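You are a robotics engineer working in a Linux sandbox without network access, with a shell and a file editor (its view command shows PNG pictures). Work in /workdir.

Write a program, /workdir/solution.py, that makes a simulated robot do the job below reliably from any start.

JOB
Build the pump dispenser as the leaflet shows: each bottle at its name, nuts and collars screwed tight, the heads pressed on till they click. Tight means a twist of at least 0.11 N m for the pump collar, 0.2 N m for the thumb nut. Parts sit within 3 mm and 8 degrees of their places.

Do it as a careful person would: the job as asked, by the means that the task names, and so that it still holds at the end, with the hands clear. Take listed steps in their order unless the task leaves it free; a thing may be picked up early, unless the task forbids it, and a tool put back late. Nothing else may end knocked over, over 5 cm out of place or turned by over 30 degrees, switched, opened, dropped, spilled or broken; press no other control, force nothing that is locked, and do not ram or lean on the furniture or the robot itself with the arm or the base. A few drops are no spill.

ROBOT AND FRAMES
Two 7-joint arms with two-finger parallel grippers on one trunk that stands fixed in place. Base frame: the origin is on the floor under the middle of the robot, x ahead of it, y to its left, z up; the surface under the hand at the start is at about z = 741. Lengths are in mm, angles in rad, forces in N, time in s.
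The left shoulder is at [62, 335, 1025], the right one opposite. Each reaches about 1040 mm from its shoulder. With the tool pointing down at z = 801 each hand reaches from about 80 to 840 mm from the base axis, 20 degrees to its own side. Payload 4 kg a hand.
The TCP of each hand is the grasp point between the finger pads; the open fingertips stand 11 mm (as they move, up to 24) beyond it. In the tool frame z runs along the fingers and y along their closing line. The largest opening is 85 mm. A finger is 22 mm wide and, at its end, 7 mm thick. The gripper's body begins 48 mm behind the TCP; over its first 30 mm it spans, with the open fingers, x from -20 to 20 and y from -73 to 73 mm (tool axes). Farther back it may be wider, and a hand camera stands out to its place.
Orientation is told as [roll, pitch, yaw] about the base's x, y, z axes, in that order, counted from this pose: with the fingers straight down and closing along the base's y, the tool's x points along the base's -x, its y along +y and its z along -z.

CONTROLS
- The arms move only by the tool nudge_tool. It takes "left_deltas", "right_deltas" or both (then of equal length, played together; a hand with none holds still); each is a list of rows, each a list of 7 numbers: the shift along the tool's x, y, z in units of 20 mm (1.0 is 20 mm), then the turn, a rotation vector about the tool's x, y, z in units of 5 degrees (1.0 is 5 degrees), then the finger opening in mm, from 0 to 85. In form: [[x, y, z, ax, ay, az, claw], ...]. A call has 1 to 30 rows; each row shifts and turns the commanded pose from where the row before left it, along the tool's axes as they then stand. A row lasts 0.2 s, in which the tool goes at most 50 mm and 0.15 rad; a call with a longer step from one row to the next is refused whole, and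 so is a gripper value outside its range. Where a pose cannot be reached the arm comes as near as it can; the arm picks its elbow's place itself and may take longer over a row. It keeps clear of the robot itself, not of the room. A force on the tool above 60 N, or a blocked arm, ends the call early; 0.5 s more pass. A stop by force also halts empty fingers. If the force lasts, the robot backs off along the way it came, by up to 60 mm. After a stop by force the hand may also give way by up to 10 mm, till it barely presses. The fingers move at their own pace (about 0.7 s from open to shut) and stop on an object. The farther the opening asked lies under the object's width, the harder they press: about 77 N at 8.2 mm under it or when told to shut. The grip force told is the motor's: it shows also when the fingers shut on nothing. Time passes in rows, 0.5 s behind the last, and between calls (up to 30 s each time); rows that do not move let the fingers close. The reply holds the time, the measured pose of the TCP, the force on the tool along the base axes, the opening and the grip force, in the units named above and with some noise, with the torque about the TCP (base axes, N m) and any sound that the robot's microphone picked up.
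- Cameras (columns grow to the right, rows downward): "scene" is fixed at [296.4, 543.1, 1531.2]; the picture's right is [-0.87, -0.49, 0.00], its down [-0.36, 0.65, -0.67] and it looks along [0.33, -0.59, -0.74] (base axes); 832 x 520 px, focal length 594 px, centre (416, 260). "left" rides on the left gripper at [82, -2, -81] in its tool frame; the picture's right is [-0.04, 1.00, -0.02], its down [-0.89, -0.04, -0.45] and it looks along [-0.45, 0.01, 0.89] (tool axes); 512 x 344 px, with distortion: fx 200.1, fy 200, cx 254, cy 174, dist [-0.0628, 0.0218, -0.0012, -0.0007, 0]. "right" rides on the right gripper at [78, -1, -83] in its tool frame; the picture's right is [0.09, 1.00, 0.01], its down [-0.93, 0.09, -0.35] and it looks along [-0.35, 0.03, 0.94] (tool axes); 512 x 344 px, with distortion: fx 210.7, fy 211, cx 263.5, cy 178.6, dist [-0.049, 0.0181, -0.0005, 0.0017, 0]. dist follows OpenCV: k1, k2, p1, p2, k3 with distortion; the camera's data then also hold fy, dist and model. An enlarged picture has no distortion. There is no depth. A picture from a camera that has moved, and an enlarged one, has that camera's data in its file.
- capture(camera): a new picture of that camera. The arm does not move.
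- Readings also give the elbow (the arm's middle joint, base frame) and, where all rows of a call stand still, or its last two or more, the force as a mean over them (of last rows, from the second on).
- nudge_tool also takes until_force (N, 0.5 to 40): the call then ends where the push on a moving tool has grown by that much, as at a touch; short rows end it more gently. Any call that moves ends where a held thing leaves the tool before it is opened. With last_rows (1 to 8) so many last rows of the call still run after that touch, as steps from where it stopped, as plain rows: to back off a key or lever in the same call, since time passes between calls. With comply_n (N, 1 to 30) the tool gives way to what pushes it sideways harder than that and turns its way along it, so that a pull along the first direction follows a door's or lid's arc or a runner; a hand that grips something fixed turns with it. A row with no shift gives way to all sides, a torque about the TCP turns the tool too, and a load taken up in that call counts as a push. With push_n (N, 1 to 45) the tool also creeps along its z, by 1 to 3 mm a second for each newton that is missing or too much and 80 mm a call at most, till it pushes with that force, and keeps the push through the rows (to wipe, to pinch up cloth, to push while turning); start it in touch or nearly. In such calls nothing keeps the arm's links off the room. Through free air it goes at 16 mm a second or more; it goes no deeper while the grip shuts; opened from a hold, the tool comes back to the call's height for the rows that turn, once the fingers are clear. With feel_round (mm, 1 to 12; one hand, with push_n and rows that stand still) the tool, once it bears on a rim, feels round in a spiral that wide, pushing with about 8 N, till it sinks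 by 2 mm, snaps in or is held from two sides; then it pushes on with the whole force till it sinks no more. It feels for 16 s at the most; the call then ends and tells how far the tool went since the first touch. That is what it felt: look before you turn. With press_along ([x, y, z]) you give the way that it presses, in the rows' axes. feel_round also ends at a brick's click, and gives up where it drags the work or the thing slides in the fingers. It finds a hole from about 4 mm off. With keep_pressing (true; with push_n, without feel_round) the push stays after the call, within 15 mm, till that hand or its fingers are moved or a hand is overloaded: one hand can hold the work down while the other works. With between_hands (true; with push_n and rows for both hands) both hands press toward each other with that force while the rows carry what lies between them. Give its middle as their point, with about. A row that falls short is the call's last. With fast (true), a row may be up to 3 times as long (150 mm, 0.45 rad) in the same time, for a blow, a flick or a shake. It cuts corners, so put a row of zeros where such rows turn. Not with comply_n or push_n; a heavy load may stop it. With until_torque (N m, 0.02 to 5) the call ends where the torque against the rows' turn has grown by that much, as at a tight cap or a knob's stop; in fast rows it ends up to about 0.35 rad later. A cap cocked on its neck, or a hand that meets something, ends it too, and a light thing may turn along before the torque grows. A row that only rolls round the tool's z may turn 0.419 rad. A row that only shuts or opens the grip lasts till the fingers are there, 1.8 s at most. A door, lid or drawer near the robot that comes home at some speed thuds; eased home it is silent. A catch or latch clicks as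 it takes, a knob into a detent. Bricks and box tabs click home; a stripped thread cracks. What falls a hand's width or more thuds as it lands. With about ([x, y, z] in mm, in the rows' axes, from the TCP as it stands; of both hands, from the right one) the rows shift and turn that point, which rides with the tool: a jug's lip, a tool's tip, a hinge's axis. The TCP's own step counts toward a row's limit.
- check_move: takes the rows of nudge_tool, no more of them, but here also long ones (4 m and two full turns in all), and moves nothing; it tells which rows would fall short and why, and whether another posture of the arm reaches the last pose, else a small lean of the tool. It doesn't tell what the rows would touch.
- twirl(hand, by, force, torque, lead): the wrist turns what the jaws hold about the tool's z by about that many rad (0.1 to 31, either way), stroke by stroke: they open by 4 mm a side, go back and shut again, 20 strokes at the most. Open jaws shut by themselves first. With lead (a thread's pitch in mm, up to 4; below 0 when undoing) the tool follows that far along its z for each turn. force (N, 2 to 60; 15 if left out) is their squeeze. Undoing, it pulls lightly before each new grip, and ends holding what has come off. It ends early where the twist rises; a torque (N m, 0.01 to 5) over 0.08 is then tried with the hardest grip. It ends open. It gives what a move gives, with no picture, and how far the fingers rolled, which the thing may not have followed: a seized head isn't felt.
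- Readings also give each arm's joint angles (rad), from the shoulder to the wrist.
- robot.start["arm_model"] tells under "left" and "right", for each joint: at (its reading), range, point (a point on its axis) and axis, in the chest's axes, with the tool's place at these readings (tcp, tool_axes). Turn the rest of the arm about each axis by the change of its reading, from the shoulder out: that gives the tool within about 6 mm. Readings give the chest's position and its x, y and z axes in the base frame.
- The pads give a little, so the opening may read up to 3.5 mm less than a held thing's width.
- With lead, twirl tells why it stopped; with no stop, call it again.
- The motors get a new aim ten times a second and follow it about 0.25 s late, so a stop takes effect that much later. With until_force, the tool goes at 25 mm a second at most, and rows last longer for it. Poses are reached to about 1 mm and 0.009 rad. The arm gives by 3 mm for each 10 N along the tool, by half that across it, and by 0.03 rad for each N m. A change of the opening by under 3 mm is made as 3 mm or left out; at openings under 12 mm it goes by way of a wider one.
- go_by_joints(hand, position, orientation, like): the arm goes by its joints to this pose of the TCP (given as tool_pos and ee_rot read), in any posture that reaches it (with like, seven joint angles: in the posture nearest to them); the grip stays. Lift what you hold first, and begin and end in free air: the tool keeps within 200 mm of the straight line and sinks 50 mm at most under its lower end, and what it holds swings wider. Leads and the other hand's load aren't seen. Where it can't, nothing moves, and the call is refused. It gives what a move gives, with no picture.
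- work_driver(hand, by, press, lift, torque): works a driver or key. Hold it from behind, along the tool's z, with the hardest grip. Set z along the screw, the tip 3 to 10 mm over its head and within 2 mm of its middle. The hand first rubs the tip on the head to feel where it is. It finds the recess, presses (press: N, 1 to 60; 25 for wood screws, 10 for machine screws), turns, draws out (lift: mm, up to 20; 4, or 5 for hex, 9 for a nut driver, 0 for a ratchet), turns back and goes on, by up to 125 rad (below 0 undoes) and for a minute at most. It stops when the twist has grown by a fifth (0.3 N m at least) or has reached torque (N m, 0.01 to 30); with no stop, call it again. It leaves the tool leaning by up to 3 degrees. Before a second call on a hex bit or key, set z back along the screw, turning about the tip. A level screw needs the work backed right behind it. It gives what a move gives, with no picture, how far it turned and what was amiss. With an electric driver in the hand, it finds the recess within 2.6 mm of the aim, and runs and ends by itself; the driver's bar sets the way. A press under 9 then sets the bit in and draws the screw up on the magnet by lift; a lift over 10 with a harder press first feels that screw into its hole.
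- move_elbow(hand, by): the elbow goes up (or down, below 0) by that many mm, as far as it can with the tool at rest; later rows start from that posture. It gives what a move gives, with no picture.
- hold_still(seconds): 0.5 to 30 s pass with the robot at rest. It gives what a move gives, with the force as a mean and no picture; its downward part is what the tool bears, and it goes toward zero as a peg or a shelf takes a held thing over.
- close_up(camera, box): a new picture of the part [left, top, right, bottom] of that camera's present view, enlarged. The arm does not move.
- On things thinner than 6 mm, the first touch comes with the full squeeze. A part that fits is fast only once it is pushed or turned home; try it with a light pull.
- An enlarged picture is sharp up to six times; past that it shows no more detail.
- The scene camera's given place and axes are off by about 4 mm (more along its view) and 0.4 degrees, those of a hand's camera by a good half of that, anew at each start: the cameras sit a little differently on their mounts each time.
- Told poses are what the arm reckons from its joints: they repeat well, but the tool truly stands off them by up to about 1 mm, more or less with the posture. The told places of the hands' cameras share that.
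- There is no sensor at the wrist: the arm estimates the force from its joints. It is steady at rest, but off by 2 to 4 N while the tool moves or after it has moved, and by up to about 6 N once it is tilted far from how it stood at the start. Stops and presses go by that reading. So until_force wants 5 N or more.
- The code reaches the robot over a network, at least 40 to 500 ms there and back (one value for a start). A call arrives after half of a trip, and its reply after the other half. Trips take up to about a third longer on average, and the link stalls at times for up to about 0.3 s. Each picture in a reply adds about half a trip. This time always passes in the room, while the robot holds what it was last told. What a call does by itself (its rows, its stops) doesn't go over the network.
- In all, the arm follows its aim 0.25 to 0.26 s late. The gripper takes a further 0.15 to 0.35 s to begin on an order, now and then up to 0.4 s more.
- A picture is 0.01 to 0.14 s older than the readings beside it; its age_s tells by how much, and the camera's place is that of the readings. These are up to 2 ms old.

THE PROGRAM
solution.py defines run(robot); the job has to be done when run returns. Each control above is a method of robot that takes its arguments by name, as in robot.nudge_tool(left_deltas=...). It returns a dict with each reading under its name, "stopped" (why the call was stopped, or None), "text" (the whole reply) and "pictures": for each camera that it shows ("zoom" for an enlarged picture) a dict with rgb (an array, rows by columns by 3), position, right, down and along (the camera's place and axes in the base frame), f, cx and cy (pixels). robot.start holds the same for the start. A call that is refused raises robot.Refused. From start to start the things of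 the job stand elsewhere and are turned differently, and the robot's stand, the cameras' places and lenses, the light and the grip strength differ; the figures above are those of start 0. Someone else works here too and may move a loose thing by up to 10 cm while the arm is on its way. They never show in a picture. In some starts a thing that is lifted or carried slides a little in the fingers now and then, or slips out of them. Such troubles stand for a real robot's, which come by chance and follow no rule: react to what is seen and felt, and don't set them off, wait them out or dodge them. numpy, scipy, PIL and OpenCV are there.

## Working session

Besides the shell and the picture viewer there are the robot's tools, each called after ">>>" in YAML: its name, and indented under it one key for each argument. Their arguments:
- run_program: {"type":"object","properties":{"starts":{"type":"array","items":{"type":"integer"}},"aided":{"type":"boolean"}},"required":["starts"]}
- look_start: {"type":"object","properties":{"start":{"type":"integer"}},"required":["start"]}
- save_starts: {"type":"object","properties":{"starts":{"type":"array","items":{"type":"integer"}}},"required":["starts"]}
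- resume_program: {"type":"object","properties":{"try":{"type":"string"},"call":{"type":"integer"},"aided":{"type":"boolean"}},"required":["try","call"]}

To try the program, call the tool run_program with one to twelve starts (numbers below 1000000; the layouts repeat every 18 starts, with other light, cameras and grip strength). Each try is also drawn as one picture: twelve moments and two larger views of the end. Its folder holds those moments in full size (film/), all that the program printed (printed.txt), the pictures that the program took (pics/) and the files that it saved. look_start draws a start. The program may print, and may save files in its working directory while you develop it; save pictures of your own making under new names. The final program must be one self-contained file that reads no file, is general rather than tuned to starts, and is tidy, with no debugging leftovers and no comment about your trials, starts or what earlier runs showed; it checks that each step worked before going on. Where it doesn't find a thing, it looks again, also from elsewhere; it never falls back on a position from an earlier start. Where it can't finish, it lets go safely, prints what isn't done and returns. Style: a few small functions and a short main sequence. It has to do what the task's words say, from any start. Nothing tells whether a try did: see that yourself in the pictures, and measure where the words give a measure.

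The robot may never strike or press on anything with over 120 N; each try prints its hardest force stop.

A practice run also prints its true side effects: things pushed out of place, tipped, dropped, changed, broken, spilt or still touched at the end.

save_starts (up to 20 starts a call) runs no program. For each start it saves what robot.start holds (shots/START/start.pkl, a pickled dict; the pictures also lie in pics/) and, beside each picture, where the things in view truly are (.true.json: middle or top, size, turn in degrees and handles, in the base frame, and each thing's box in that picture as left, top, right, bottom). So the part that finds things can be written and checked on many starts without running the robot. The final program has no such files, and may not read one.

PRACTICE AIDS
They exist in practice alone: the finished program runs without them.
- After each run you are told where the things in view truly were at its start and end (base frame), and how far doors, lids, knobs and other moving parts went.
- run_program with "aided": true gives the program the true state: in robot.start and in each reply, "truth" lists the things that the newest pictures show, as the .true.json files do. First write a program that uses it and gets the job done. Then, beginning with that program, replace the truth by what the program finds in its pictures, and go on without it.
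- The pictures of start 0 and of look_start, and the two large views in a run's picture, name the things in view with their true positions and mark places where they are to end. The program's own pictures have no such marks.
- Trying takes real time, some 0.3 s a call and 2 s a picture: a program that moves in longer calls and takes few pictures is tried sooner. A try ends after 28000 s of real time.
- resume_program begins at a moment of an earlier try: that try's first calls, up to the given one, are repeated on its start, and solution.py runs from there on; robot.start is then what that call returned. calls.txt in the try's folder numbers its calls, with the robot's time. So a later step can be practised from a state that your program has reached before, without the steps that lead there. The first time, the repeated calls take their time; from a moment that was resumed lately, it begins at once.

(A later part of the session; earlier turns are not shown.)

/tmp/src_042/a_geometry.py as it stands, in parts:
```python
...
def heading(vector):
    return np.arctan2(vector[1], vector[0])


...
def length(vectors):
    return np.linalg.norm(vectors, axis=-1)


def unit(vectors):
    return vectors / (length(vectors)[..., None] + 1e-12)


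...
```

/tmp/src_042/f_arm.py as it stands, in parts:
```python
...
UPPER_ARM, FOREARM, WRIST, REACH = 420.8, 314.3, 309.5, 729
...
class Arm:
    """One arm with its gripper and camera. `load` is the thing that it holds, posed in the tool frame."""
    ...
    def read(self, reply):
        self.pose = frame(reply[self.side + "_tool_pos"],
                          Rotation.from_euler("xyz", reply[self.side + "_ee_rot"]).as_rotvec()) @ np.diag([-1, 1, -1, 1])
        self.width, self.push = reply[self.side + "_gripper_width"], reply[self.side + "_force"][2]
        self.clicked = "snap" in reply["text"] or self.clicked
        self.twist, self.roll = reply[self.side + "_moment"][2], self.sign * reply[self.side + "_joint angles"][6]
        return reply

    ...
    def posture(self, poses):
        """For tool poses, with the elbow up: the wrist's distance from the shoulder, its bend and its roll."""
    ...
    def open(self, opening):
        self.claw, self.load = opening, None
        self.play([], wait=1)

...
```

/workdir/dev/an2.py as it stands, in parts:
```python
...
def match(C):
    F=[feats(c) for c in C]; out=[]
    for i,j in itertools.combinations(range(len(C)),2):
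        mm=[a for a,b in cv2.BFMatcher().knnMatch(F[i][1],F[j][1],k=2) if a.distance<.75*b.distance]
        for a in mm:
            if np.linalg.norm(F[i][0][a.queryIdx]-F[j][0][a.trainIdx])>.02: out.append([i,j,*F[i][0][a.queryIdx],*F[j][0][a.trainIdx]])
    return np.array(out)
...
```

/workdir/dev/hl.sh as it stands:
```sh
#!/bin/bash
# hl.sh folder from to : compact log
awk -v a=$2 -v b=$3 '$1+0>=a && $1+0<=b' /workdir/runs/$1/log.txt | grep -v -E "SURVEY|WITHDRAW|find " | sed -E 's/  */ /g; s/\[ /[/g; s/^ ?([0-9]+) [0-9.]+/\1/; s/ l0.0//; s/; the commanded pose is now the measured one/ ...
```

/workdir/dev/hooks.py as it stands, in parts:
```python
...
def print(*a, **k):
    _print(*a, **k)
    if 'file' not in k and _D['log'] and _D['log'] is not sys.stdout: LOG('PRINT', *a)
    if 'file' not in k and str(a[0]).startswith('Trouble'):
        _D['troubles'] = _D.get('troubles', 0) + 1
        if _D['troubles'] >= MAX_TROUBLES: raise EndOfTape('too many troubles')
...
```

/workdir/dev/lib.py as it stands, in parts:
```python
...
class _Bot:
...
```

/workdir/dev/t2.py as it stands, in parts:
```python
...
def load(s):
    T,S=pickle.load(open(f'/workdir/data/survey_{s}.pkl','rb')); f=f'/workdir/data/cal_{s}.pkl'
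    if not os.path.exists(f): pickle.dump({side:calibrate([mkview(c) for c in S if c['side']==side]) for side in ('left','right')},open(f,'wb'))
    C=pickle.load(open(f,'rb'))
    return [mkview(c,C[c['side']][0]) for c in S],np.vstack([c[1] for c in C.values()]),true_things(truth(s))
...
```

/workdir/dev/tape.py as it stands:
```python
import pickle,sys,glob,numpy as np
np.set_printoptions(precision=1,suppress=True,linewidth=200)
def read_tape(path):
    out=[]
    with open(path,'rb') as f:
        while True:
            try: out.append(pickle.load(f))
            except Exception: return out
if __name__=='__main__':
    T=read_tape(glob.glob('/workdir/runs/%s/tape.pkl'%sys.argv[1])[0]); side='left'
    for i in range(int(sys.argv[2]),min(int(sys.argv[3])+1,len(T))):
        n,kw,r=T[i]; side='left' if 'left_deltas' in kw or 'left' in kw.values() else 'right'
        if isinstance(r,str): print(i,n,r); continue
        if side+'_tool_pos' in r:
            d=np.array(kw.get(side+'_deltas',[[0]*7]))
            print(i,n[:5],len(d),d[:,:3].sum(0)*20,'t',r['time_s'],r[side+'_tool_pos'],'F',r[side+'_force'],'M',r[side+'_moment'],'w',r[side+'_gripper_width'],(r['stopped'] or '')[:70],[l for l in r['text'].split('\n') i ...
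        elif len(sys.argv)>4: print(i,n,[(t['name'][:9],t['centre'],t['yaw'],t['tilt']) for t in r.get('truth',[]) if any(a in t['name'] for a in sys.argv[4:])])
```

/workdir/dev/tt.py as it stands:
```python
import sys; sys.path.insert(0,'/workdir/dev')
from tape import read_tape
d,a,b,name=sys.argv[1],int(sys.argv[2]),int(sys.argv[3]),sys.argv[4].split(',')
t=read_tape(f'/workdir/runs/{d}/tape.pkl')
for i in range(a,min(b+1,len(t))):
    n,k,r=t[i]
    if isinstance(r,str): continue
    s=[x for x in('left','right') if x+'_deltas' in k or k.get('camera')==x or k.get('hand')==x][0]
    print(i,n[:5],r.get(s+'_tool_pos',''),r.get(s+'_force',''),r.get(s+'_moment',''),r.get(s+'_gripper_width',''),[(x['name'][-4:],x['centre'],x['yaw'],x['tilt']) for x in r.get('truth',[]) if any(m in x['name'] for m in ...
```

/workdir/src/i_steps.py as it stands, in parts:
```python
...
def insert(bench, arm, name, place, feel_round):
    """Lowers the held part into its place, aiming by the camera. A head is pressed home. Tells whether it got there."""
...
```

```bash
cd /workdir; n=$(grep -m1 "FIT_PART collar 2" runs/042_start56/log.txt | awk '{print $1}'); dev/hl.sh 042_start56 $n 700 | grep -v -E "^[0-9]+ see .* l[0-9]" | cut -c1-190 | head -90
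```

```text
389 see collar@[651.5 -16.6 863.8] y18.7 moved [-0.7 -0.2 0. ] 0.0 share 0.85
389 FIT_PART collar 2 collar 0
389 PICK_UP collar 2 right side-45 tilt15
391 ! nudge_tool None ['right hand out of reach, approached as far as the arm can: row 16 (row 16: joint 6, 7 at its end (1 is at the ']
393 see collar@[619.1 -335.5 736.3] y0.0 moved [0.9 1.2 0. ] 0.0 share 0.75
394 ! nudge_tool None ['right hand out of reach, approached as far as the arm can: row 1 (row 1: joint 6, 7 at its end (1 is at the sh']
396 ! nudge_tool None ['right hand out of reach, approached as far as the arm can: row 5 (row 5: joint 6, 7 at its end (1 is at the sh']
396 feel False off [1.4 40.3 17.7] push 0.8
396 PRINT Trouble: the fingers met something on their way to the collar 2
397 ! nudge_tool None ['right hand out of reach, approached as far as the arm can: row 3 (row 3: joint 6, 7 at its end (1 is at the sh']
397 FIT_PART collar 2 collar 0
397 PICK_UP collar 2 right side45 tilt22
398 ! nudge_tool None ['right hand out of reach, approached as far as the arm can: row 4 (row 4: joint 6, 7 at its end (1 is at the sh']
399 see collar@[619.1 -335.4 736.3] y0.0 moved [-0.1 0.1 0. ] 0.0 share 0.93
401 feel False off [0.1 -0.2 -0.5] push 1.0
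404 shut 34.6 at [614.3 -339.4 768.1] roll 3.1
407 ! nudge_tool None ['right hand out of reach, approached as far as the arm can: row 4 (row 4: joint 6, 7 at its end (1 is at the sh']
407 INSERT right collar 2 0 False
408 ! nudge_tool None ['right hand out of reach, approached as far as the arm can: row 1 (row 1: joint 6, 7 at its end (1 is at the sh']
410 hand collar shift [-0.5 -1.2 0.3] turn [0.1 -0.2 0. ] share 0.77
410 hand collar shift [-0.8 -1.1 0.7] turn [0.1 -0.5 0. ] share 0.81
410 true in tool [-1.3 -0.7 9.2] yaw -134 tilt 43
411 see bar@[647.7 -88.7 852.4] y83.9 moved [-8. -8. 0.] -9.9 share 0.00
411 PRINT Trouble: the bar 1 is not where it was
412 FIT_PART collar 2 collar 0
431 see head@[575.7 -280.8 736.3] y-115.7 moved [2.3 -2.5 0. ] -0.4 share 0.45
431 SET_DOWN right
433 ! nudge_tool None ['right hand out of reach, approached as far as the arm can: row 10 (row 10: joint 7 at its end (1 is at the sho']
434 hand collar shift [0. -0.1 0.7] turn [0.1 -0.3 0. ] share 0.78
434 hand collar shift [-0.2 -0.1 1.1] turn [0. -0.4 0. ] share 0.81
434 true in tool [-2.5 0.7 9.7] yaw -138 tilt 0
437 ! nudge_tool None ['right hand out of reach, approached as far as the arm can: row 8 (row 8: joint 7 at its end (1 is at the shoul']
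437 feel False off [-0.8 -0.3 27.1] push 1.9
439 PICK_UP collar 2 right side45 tilt22
440 ! nudge_tool None ['right hand out of reach, approached as far as the arm can: row 1 (row 1: joint 7 at its end (1 is at the shoul']
441 TRUTH pump collar [621.0, -370.0, 756.0] yaw 47.0 tilt 90
441 see collar@[613.1 -333.4 736.3] y0.0 moved [-6. 2. 0.] 0.0 share 0.00
441 PRINT Trouble: the collar 2 is not where it was
442 FIT_PART collar 2 collar 0
463 ! nudge_tool None ['right hand out of reach, approached as far as the arm can: row 9 (row 9: joint 6, 7 at its end (1 is at the sh']
465 ! nudge_tool None ['right hand out of reach, approached as far as the arm can: row 8 (row 8: joint 6, 7 at its end (1 is at the sh']
480 TRACK_DOWN collar 2
480 suspects 22s collar@[621.3 -366.7 736.3] y0.0 0.30 | collar@[621.3 -366.8 736.3] y0.0 l0.0 0.29 | collar@[621. -68.6 765. ] y1.4 l94.0 0.19 |
486 suspects 8s collar@[620.7 -367.1 753.9] y-42.5 l93.4 0.59 | collar@[621.1 -367.7 753.9] y-42.8 l90.0 0.59 | collar@[626.2 -371.5 747.3] y180.0 l180.0 0.31 |
486 PICK_UP collar 2 right side15 tilt105
490 feel False off [0.1 0.1 -0. ] push 3.2
491 shut 34.0 at [613.1 -363.9 771.8] roll -1.4
494 SET_DOWN right
495 ! nudge_tool None ['right hand out of reach, approached as far as the arm can: row 20 (row 20: joint 6, 7 at its end (1 is at the ']
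497 hand collar shift [0.2 -0.3 0.3] turn [0. 1.2 -0.1] share 0.72
497 hand collar shift [-0.7 -0.4 1.6] turn [0. 3.5 -0. ] share 0.85
497 true in tool [3.7 0.8 7.1] yaw 131 tilt 108
498 ! nudge_tool None ['right hand out of reach, approached as far as the arm can: row 1 (row 1: joint 6, 7 at its end (1 is at the sh']
499 ! nudge_tool None ['right hand out of reach, approached as far as the arm can: row 1 (row 1: joint 6, 7 at its end (1 is at the sh']
499 PRINT Trouble: the right hand does not get to where it should
500 FIT_PART collar 2 collar 0
500 SET_DOWN right
502 hand collar shift [-0.5 -0.1 -0.2] turn [0. 0.7 -0.1] share 0.93
502 hand collar shift [-1.4 -0.1 0.9] turn [0. 2.2 -0.1] share 0.87
502 true in tool [5.7 1.2 7.8] yaw 93 tilt 91
505 feel True off [0.5 0.3 3.3] push 2.6
507 PICK_UP collar 2 right side15 tilt105
511 feel False off [0.1 0.6 0.8] push 2.6
513 shut 34.3 at [620.6 -356.5 770.9] roll -1.4
516 SET_DOWN right
517 ! nudge_tool None ['right hand out of reach, approached as far as the arm can: row 20 (row 20: joint 6, 7 at its end (1 is at the ']
519 hand collar shift [0.2 0.1 0.7] turn [0. 0.8 -0. ] share 0.87
519 hand collar shift [-0.7 -0. 2.2] turn [0. 1.8 0. ] share 0.90
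519 true in tool [3.1 0.5 7. ] yaw -143 tilt 109
520 ! nudge_tool None ['right hand out of reach, approached as far as the arm can: row 1 (row 1: joint 6, 7 at its end (1 is at the sh']
521 ! nudge_tool None ['right hand out of reach, approached as far as the arm can: row 1 (row 1: joint 6, 7 at its end (1 is at the sh']
521 PRINT Trouble: the right hand does not get to where it should
522 FIT_PART collar 2 collar 0
522 SET_DOWN right
524 hand collar shift [-0.2 -0.4 0.5] turn [0. 0.2 -0.1] share 0.86
524 hand collar shift [-1.7 -0.3 2.4] turn [0. 2. -0.] share 0.84
524 true in tool [6.3 1. 6.4] yaw -96 tilt 91
527 feel True off [0.1 0.1 2.9] push 1.6
529 PICK_UP collar 2 right side0 tilt120
533 feel False off [-0.7 0.8 -0.5] push 2.1
535 shut 35.3 at [624.1 -343.2 768.7] roll -1.1
538 SET_DOWN right
539 ! nudge_tool None ['right hand out of reach, approached as far as the arm can: row 20 (row 20: joint 6, 7 at its end (1 is at the ']
541 hand collar shift [-0.2 -0.1 -0. ] turn [0.1 -0.3 -0.2] share 0.87
541 hand collar shift [-0.1 -0.2 -0.1] turn [0.1 -0.5 -0.2] share 0.87
541 true in tool [2.8 1.3 7.9] yaw -135 tilt 125
542 ! nudge_tool None ['right hand out of reach, approached as far as the arm can: row 1 (row 1: joint 6, 7 at its end (1 is at the sh']
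543 ! nudge_tool None ['right hand out of reach, approached as far as the arm can: row 1 (row 1: joint 6, 7 at its end (1 is at the sh']
543 PRINT Trouble: the right hand does not get to where it should
543 CUT too many troubles
```

```bash
cd /workdir && cat > dev/jj.py <<'E'
exec(open('/workdir/dev/lib.py').read())
d,s,a,b=sys.argv[1],sys.argv[2],int(sys.argv[3]),int(sys.argv[4])
t=read_tape(f'/workdir/runs/{d}/tape.pkl'); arm=Arm(_Bot(t),s); last=0
for i in range(a,min(b+1,len(t))):
    n,k,r=t[i]
    if isinstance(r,str) or s+'_joint angles' not in r: continue
    q=np.array(r[s+'_joint angles'])
    if abs(q-last).max()<float(sys.argv[5]): continue
    last=q; arm.read(r)
    print(i,len(k.get(s+'_deltas',[])),arm.pose[:3,3].round(),'z',arm.pose[:3,2],'yaw %d'%np.degrees(heading(arm.pose[:,0])),q,np.array(arm.posture(arm.pose)),np.round(r[s+'_elbow']))
E
python3 dev/jj.py 042_start56 right 330 408 .25;  python3 dev/jj.py 042_start56 right 412 500 .9; python3 - <<'E'
import sys; sys.path.insert(0,'/workdir/dev')
from tape import read_tape
t=read_tape('/workdir/runs/042_start56/tape.pkl')
print([l for l in t[391][2]['text'].split('\n') if 'reach' in l]); print([j['range'] for j in t[0][2]['arm_model']['right']['joints']] if 'joints' in t[0][2]['arm_model']['right'] else t[0][2]['arm_model']['right'])
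E
```

```text
330 0 [ 401. -481. 1032.] z [ 0. -0. -1.] yaw 0 [-0.3  0.2  0.1  1.7 -0.   1.2  0.4] [487.9   1.2  -0.4] [ 128. -357. 1439.]
363 23 [ 586. -227.  832.] z [ 0.7  0.2 -0.7] yaw -164 [-0.5  0.9 -1.   2.2 -0.8 -0.8 -2. ] [328.5   0.5   0.1] [ 348. -507. 1276.]
391 30 [ 590. -271.  822.] z [ 0.4 -0.  -0.9] yaw 72 [-0.5  1.8 -2.1  2.  -1.  -2.1 -3.1] [406.5   0.1  -0.4] [ 418. -523.  916.]
395 7 [ 617. -279.  792.] z [ 0.5 -0.  -0.9] yaw 94 [-0.6  1.7 -1.8  1.9 -1.  -1.7 -2.7] [419.1   0.1   0.1] [ 402. -568.  965.]
396 18 [ 617. -292.  786.] z [ 0.4 -0.  -0.9] yaw 63 [-0.5  1.9 -2.1  1.9 -0.9 -2.  -3.1] [439.1   0.2  -0.3] [ 409. -516.  881.]
398 9 [ 600. -347.  809.] z [ 0.3  0.2 -0.9] yaw 51 [-0.6  2.  -2.4  1.8 -1.1 -2.1 -3.1] [457.4   0.4  -1.6] [ 370. -562.  858.]
412 8 [ 610. -432.  842.] z [ 0.2  0.3 -0.9] yaw -172 [-0.9  1.7 -2.1  1.5 -1.6 -1.7 -0.4] [529.5   0.8   2.2] [ 297. -674.  971.]
413 23 [ 400. -481. 1030.] z [ 0.  0. -1.] yaw 0 [-1.3  1.  -1.9  1.7 -2.2 -1.8  2.5] [486.3   1.2  -0.4] [ 153. -664. 1264.]
465 15 [ 507. -144. 1012.] z [ 0. -0. -1.] yaw 72 [-0.2  1.2 -2.   1.4 -1.8 -2.   3.1] [565.8   1.3  -0.9] [ 445. -413. 1173.]
469 9 [ 702.  -77. 1020.] z [ 0.6  0.1 -0.8] yaw 11 [-0.2  1.2 -1.7  1.3 -1.4 -1.5  2.1] [576.5   0.7   0.4] [ 435. -401. 1201.]
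479 20 [ 593. -206. 1001.] z [-0. -0. -1.] yaw -97 [-0.3  1.  -1.4  1.1 -2.2 -1.7  0.6] [617.8   1.4   1.9] [ 389. -440. 1264.]
481 19 [ 634. -366. 1009.] z [ 0.5 -0.  -0.9] yaw -5 [-0.8  1.1 -1.8  1.7 -1.7 -1.4  2.1] [496.9   0.6   0.1] [ 301. -603. 1236.]
485 15 [ 420. -348. 1025.] z [ 0. -0. -1.] yaw 67 [-0.8  1.2 -2.2  1.8 -2.1 -2.   3.1] [465.6   1.2  -1.2] [ 331. -606. 1192.]
487 19 [ 590. -341.  817.] z [ 0.2 -0.  -1. ] yaw -44 [-0.7  1.3 -1.5  1.8 -1.6 -1.3  1.3] [467.6   0.5   0.8] [ 357. -598. 1156.]
495 30 [ 508. -168.  822.] z [-0.1 -0.1 -1. ] yaw 73 [-0.2  1.6 -1.9  1.5 -1.6 -2.   3.1] [528.7   1.   -0.9] [ 470. -424. 1008.]
['right hand out of reach, approached as far as the arm can: row 16 (row 16: joint 6, 7 at its end (1 is at the shoulder); short by 1.0 mm and 0.07 rad)']
{'at': [-0.59481, 0.29932, -1.1973, 1.55038, 0.27576, 1.48423, 2.5316], 'range': [[-3.05433, 3.05433], [-2.19911, 2.19911], [-3.05433, 3.05433], [0.03491, 2.53073], [-3.05433, 3.05433], [-2.04204, 2.04204], [-3.05433, 3.05433]], 'point': [[60.0, -330.0, -128.4], [57.0, -334.5, 0.0], [104.8, -374.5, 201.0], [152.8, -404.1, 403.8], [319.3, -279.8, 387.2], [405.6, -219.0, 377.9], [404.9, -218.5, 210.4]], 'axis': [[0.0, 0.0, 1.0], [0.5604, 0.8282, 0.0], [-0.2442, 0.1652, -0.9556], [-0.5324, 0.8007, 0.2745], [-0.8153, -0.5723, 0.0881], [-0.5743, 0.8187, 0.0035], [0.0033, -0.0019, 1.0]], 'slides': [False, False, False, False, False, False, False], 'tcp': [404.4, -218.3, 68.4], 'tool_axes': [[-1.0, -0.0018, 0.0033], [-0.0018, 1.0, 0.0019], [-0.0033, 0.0019, -1.0]]}
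```

```bash
cd /workdir && cat > dev/j2.py <<'E'
exec(open('/workdir/dev/lib.py').read())
import re
def signed(self,pose):
    wrist = pose[:3, 3] - WRIST * pose[:3, 2] - self.shoulder
    reach, way = length(wrist), unit(wrist)
    angle = np.arccos(np.clip((FOREARM ** 2 + reach ** 2 - UPPER_ARM ** 2) / (2 * FOREARM * reach), -1, 1))
    up=unit((0, 0, 1) - way * way[2:])
    inward=-way*np.sin(angle)-up*np.cos(angle)
    return np.arcsin(inward@pose[:3,2])
R=[]
for d in sys.argv[1:]:
    t=read_tape(f'/workdir/runs/{d}/tape.pkl'); steps=[(int(l.split()[0]),' '.join(l.split()[2:5])[:22]) for l in open(f'/workdir/runs/{d}/log.txt') if re.match(r'\s*\d+\s+\S+ (PICK|INSERT|STEADY|SURV|SET_|DRAW|TRACK)',l)]
    for s in ('left','right'):
        arm=Arm(_Bot(t),s); seen=set(); on=False
        for i,(n,k,r) in enumerate(t):
            if n=='go_by_joints' and k['hand']==s: on=True
            if not on or isinstance(r,str) or s+'_deltas' not in k: continue
            q=np.array(r[s+'_joint angles']); arm.read(r); st=[x for x in steps if x[0]<i][-1]
            R.append((*q,*arm.posture(arm.pose),signed(arm,arm.pose),'out of reach' in r['text']))
            if (q[5]<.15 or 'out of reach' in r['text']) and st not in seen and len(seen)<4:
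                seen.add(st); print(d[9:],s[0],i,st[1],q,np.array(arm.posture(arm.pose)),'%.2f'%signed(arm,arm.pose),'SHORT'*('out of reach' in r['text']))
np.save('/tmp/j2.npy',R)
E
python3 dev/j2.py 037_start{3,16} 039_start{30,33,42,43} 040_start{44,45,46,47,49,50} 042_start{54,55,56,59}
```

```text
55 r 621 STEADY_STAND right col [-0.8  1.3 -1.   1.9  0.2 -0.2  1.1] [419.9   0.9  -2.9] -0.36 
55 r 817 STEADY_STAND right hea [-0.9  1.4 -1.2  1.9 -0.6 -0.3  2.1] [420.3   0.9  -2.9] -0.37 
56 r 363 STEADY_STAND right col [-0.5  0.9 -1.   2.2 -0.8 -0.8 -2. ] [328.5   0.5   0.1] -0.49 
56 r 391 PICK_UP collar 2 [-0.5  1.8 -2.1  2.  -1.  -2.1 -3.1] [406.5   0.1  -0.4] 0.08 SHORT
56 r 398 PICK_UP collar 2 [-0.6  2.  -2.4  1.8 -1.1 -2.1 -3.1] [457.4   0.4  -1.6] 0.34 SHORT
56 r 408 INSERT right collar [-0.6  2.  -2.5  1.7 -1.1 -2.1 -3.1] [491.4   0.6  -1.5] 0.47 SHORT
```

```bash
cd /workdir && python3 - <<'E'
import numpy as np
np.set_printoptions(precision=2,suppress=True,linewidth=200)
R=np.load('/tmp/j2.npy'); R=R[(R[:,5]>-1)]
U=[]
for r in R[np.argsort(R[:,10])]:
    if r[10]<.3 and not any(abs(r[:7]-u[:7]).max()<.25 for u in U): U.append(r)
print(np.array(U)[:30,1:11])
print(np.percentile(R[:,2],[0,1,5,95,99,100]),np.percentile(R[:,4],[0,1,5,95,99,100]))
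E
n=$(grep -m1 "FIT_PART nut 2" runs/042_start55/log.txt | awk '{print $1}'); dev/hl.sh 042_start55 $n 540 | cut -c1-230 | head -70
```

```text
[[  1.13  -0.93   2.12  -0.62  -0.83  -1.96 365.5    0.59   0.02  -0.59]
 [  1.41  -0.99   1.81   0.26  -0.27   1.13 454.66   0.92  -2.92  -0.46]
 [  1.59  -1.22   1.8   -0.51  -0.32   2.08 456.15   0.92  -2.91  -0.46]
 [  0.85  -0.02   2.07  -2.47   0.58  -0.18 386.62   0.59   0.19  -0.45]
 [  0.93  -0.24   1.85  -1.94   0.41  -0.38 447.84   0.57   0.51  -0.18]
 [  0.91   0.03   1.85  -1.9    0.58  -0.55 449.54   0.56   0.53  -0.18]
 [  0.9   -0.2    1.84  -1.87   0.41   0.03 450.62   0.54  -0.06  -0.15]
 [  0.85   0.11   1.86  -1.82   0.48  -0.77 447.7    0.41   0.73  -0.1 ]
 [  1.41  -0.97   1.58  -0.53   0.23   2.05 516.81   0.96  -2.65  -0.09]
 [  0.91  -0.28   1.8   -1.67   0.38  -0.61 460.52   0.57   0.66  -0.08]
 [  0.91  -0.25   1.78  -1.58   0.4   -0.17 468.98   0.57  -0.19  -0.05]
 [  0.74   0.11   1.85  -1.57   0.46  -1.03 449.72   0.39   1.02   0.01]
 [  0.99  -0.37   1.68  -1.2    0.41  -0.37 495.6    0.65   0.25   0.06]
 [  0.96  -0.06   1.66  -1.41   0.61  -0.8  502.51   0.65  -0.79   0.08]
 [  0.78  -0.09   1.84  -1.25   0.68  -0.29 453.3    0.73   0.27   0.18]
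 [  0.96  -0.11   1.6   -1.21   0.66  -1.43 517.66   0.73  -1.39   0.19]
 [  0.66   0.23   1.72  -1.22   0.55  -1.49 489.37   0.43   1.6    0.21]
 [  0.95  -0.09   1.59  -1.15   0.71  -0.92 519.82   0.77  -0.88   0.24]
 [  0.92  -0.07   1.75  -1.15   0.79  -0.67 476.57   0.83   0.64   0.27]]
[-1.22 -0.68 -0.39  0.22  0.35  0.69] [-2.47 -1.78 -1.22  0.3   0.59  0.7 ]
213 see nut@[638.4 57.4 852.9] y-21.1 moved [-0.4 -0. 0. ] 0.0 share 0.93
213 FIT_PART nut 2 nut 116
213 PICK_UP nut 2 right side-30 tilt7
216 see nut@[665.3 -395.3 744.1] y0.0 moved [0.1 0.2 0. ] 0.0 share 0.93
218 feel False off [-0.2 0.4 -0.4] push 0.1
221 shut 23.9 at [663. -393.6 771.3] roll 0.1
224 INSERT right nut 2 116 False
226 hand nut shift [-0. -0.7 0.1] turn [0. 0.1 -0. ] share 0.95
226 hand nut shift [-0.2 -0.7 0.4] turn [0.1 0.2 0. ] share 0.93
226 true in tool [0.8 0.1 9.8] yaw -15 tilt 0
227 see bar@[681.1 -40.2 844.6] y114.1 moved [-0.9 0.7 0. ] 0.1 share 0.61
231 feel False off [-0.1 -0.1 4.6] push 4.0
233 SCREW_DOWN nut 2 116
233 STEADY_STAND left nut@[724.9 -138.4 857.8] y39.1
237 feel True off [0.3 0. 30.1] push 2.0
243 nudges [+4 z782.0 F7] [+4 z781.9 F14] [+4 z781.9 F20] [+4 z781.8 F26]
243 see nut@[725.2 -138.8 857.8] y39.1 moved [0.3 -0.4 0. ] 0.0 share 0.93
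245 feel False off [0.1 0. 0.2] push -0.6
246 twirl 0.08 rolled 15.359 z 884.3 
248 twirl 0.08 rolled 15.184 z 881.9 
250 twirl 0.08 rolled 2.845 z 882.3 he twist at the wrist rose to the torque asked for 
251 TIGHTEN right
252 shut 23.9 at [726.1 -142.1 880.7] roll 0.1
283 nudges 0.04 0.25 0.17 0.21 0.26 0.44 0.25 0.25 0.34 0.28 0.36 0.36 0.32 0.35 0.48 0.26 0.12 0.32 0.34 0.27 0.21 0.15 0.04 0.04 -0.03 -0.08 0.03 0.17 0.36 0.43
283 -> False
284 twirl 0.08 rolled 0.0 z 882.0 he twist at the wrist rose to the torque asked for 
285 TIGHTEN right
286 shut 24.7 at [725.2 -142.4 881.7] roll 0.1
317 nudges 0.21 0.23 0.28 0.16 -0.05 0.17 0.13 0.09 -0.01 -0.10 0.09 0.28 0.46 0.46 0.41 0.36 0.34 0.37 0.37 0.28 0.22 0.35 0.23 0.22 0.26 0.09 0.23 0.09 0.09 0.10
317 -> False
318 twirl 0.08 rolled 0.0 z 881.2 he twist at the wrist rose to the torque asked for 
319 TIGHTEN right
320 shut 23.9 at [725.9 -142.1 880.3] roll 0.1
351 nudges 0.37 0.43 0.38 0.26 0.25 0.15 0.21 0.23 0.15 0.05 0.19 0.04 -0.04 -0.04 0.08 0.23 0.39 0.23 0.39 0.43 0.35 0.32 0.31 0.38 0.32 0.35 0.19 0.32 0.24 0.11
351 -> False
352 twirl 0.08 rolled 0.0 z 880.9 he twist at the wrist rose to the torque asked for 
353 TIGHTEN right
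354 shut 23.2 at [726.5 -142.2 881.4] roll 0.1
385 nudges 0.41 0.33 0.25 0.49 0.23 0.41 0.36 0.28 0.29 0.14 0.18 0.17 0.12 0.16 0.08 0.29 0.04 -0.01 0.09 0.28 0.37 0.27 0.37 0.34 0.33 0.28 0.34 0.18 0.17 0.13
385 -> False
386 twirl 0.08 rolled 0.0 z 881.0 he twist at the wrist rose to the torque asked for 
387 TIGHTEN right
388 shut 23.6 at [725.9 -142.7 880.5] roll 0.1
419 nudges 0.09 0.32 0.42 0.51 0.45 0.24 0.39 0.38 0.41 0.40 0.25 0.44 0.25 0.28 0.27 0.39 0.38 0.23 0.20 0.20 0.20 0.04 0.14 0.04 -0.03 0.25 0.26 0.42 0.38 0.26
419 -> False
419 PRINT Trouble: the nut 2 does not get tight
425 nudges
425 FIT_PART nut 2 nut 116
425 SCREW_DOWN nut 2 116
425 STEADY_STAND left nut@[725.2 -138.8 852.9] y39.1
429 feel True off [0.6 0.2 30. ] push 2.6
434 nudges [+4 z781.8 F8] [+4 z781.8 F15] [+4 z781.7 F21]
434 see nut@[726. -142.3 852.9] y39.1 moved [0.8 -3.4 0. ] 0.0 share 0.97
436 feel False off [0.5 0.6 0.9] push -0.9
439 twirl 0.08 rolled 0.017 z 880.4 he twist at the wrist rose to the torque asked for 
440 TIGHTEN right
441 shut 24.3 at [726.1 -142.9 881. ] roll 0.1
472 nudges -0.01 0.05 0.14 0.41 0.42 0.51 0.47 0.33 0.22 0.37 0.32 0.40 0.33 0.26 0.26 0.17 0.31 0.18 0.22 0.28 0.19 0.09 0.11 -0.09 -0.05 0.27 0.46 0.46 0.42 0.43
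472 -> False
473 twirl 0.08 rolled 0.0 z 880.5 he twist at the wrist rose to the torque asked for 
474 TIGHTEN right
475 shut 24.7 at [726.6 -143.6 880.1] roll 0.1
506 nudges 0.11 0.03 0.10 -0.12 0.19 0.30 0.40 0.30 0.38 0.41 0.34 0.40 0.27 0.33 0.34 0.26 0.32 0.17 0.19 0.28 0.12 0.03 0.05 0.06 0.16 0.26 0.44 0.55 0.36 0.37
506 -> False
507 twirl 0.08 rolled 0.0 z 880.2 he twist at the wrist rose to the torque asked for 
508 TIGHTEN right
509 shut 24.7 at [726.1 -144.1 880.2] roll 0.1
522 nudges 0.27 0.14 0.22 0.08 0.05 -0.15 0.34 0.35 0.47 0.41 0.46 0.58
522 -> True
529 nudges
```

```bash
cd /workdir && for s in 54 55 59; do echo == $s; n=$(grep -m1 "FIT_PART head 1" runs/042_start$s/log.txt | awk '{print $1}'); dev/hl.sh 042_start$s $n 1700 | grep -E "SKEW|AIM|Trouble|PICK|SET_|TRUTH|suspects|see head.* (8[6-9]|9[0-9])[0-9]\.| ! .*reach" | cut -c1-130; done; python3 dev/tt.py 042_start55 243 243 nut;  python3 dev/tt.py 042_start55 434 434 nut,stand
```

```text
== 54
488 PICK_UP head 1 left side-60 tilt-7
501 SKEW before head 1
511 see head@[683.2 35.8 898.8] y-94.9 moved [-0.6 0.1 0. ] -0.0 share 0.83
511 PICK_UP head 2 right side120 tilt7
524 SKEW after head 2
535 see head@[675.4 -25.9 898.8] y-78.1 moved [-0.7 0.2 0. ] 16.8 share 0.77
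535 AIM_NOZZLE head 2 0
545 see head@[675.3 -25.8 898.8] y-77.6 moved [-0.1 0. 0. ] 0.4 share 0.78
562 see head@[675.3 -26.2 898.8] y-95.2 moved [-0.4 3.5 0. ] -17.6 share 0.80
562 PICK_UP head 3 right side90 tilt0
574 SKEW after head 3
585 see head@[671. -87.4 898.8] y-108.3 moved [0. 0.7 0. ] -13.4 share 0.73
585 AIM_NOZZLE head 3 60
595 see head@[670.5 -88.3 898.8] y-109.9 moved [-0.5 -0.8 0. ] -1.6 share 0.70
610 see head@[669.8 -88.1 898.8] y-82.3 moved [-0.8 1. 0. ] 27.5 share 0.68
610 PRINT Trouble: the head 3 still points aside
611 AIM_NOZZLE head 3 60
621 see head@[670. -88.1 898.8] y-82.3 moved [0.2 -0. 0. ] 0.0 share 0.76
636 see head@[670.4 -87.7 898.8] y-95.4 moved [-0. 5.1 0. ] -12.9 share 0.74
== 55
779 PICK_UP head 1 left side75 tilt7
792 SKEW after head 1
815 see head@[671.4 8.4 885.5] y-57.2 moved [-0.3 2.6 0. ] 12.0 share 0.88
815 AIM_NOZZLE head 1 -60
825 see head@[671.5 8.5 885.5] y-57.4 moved [0.1 0.1 0. ] -0.1 share 0.84
842 see head@[671.8 8.6 885.5] y-67.1 moved [1.5 -3.7 0. ] -8.5 share 0.84
842 PICK_UP head 2 left side60 tilt15
852 PRINT Trouble: the head is no longer held
891 suspects 60s head@[478.8 -208.9 744.1] y-117.9 0.51 | head@[478.8 -208.8 744.1] y-117.8 l0.0 0.51 | head@[478.8 -208.9 744.1] 
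898 suspects 23s head@[478.4 -208.8 744.1] y-117.2 0.61 | head@[478.4 -208.8 744.1] y-118.8 l0.0 0.64 | head@[478.4 -208.8 744.1] 
898 PICK_UP head 2 left side60 tilt15
909 SKEW after head 2
933 see head@[694.8 -42.4 885.5] y-82.2 moved [-0.8 0.4 0. ] -11.8 share 0.91
933 AIM_NOZZLE head 2 0
942 see head@[693.7 -41.7 885.5] y-83.5 moved [-1.1 0.8 0. ] -1.3 share 0.76
956 see head@[693.3 -41.6 885.5] y-70.0 moved [1.4 -0.5 0. ] 13.4 share 0.81
956 PICK_UP head 3 right side75 tilt7
966 SKEW before head 3
989 see head@[713.8 -100. 885.5] y-68.5 moved [0.8 1. 0. ] 1.9 share 0.78
== 59
497 PICK_UP head 1 right side120 tilt0
510 SKEW after head 1
519 see head@[652.1 -35. 885.7] y-106.2 moved [-0.4 -0. 0. ] -13.4 share 0.79
519 AIM_NOZZLE head 1 -60
527 see head@[652.4 -34. 885.7] y-107.3 moved [0.3 1. 0. ] -1.1 share 0.81
543 see head@[652.2 -34.7 885.7] y-92.3 moved [0.6 -1.4 0. ] 14.5 share 0.80
543 PICK_UP head 2 right side75 tilt0
555 SKEW before head 2
566 see head@[650.5 -94.1 885.7] y-95.1 moved [0.1 0.3 0. ] -2.6 share 0.79
566 PICK_UP head 3 right side45 tilt-15
579 SKEW after head 3
590 see head@[646.3 -154.1 885.7] y-76.1 moved [-0.6 0.7 0. ] 16.3 share 0.69
590 AIM_NOZZLE head 3 60
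600 see head@[647. -155.2 885.7] y-73.7 moved [0.7 -1.1 0. ] 2.4 share 0.82
616 see head@[647.5 -155.1 885.7] y-92.0 moved [0.5 1.9 0. ] -17.9 share 0.81
243 close     [(' nut', [726.0, -140.0, 865.0], -8.0, 0), (' nut', [638.0, 57.0, 860.0], 85.0, 0)]
434 close     [('tand', [684.0, -45.0, 805.0], -67.0, 0), (' nut', [726.0, -143.0, 860.0], 156.0, 0), (' nut', [641.0, 54.0, 860.0], 85.0, 0)]
```

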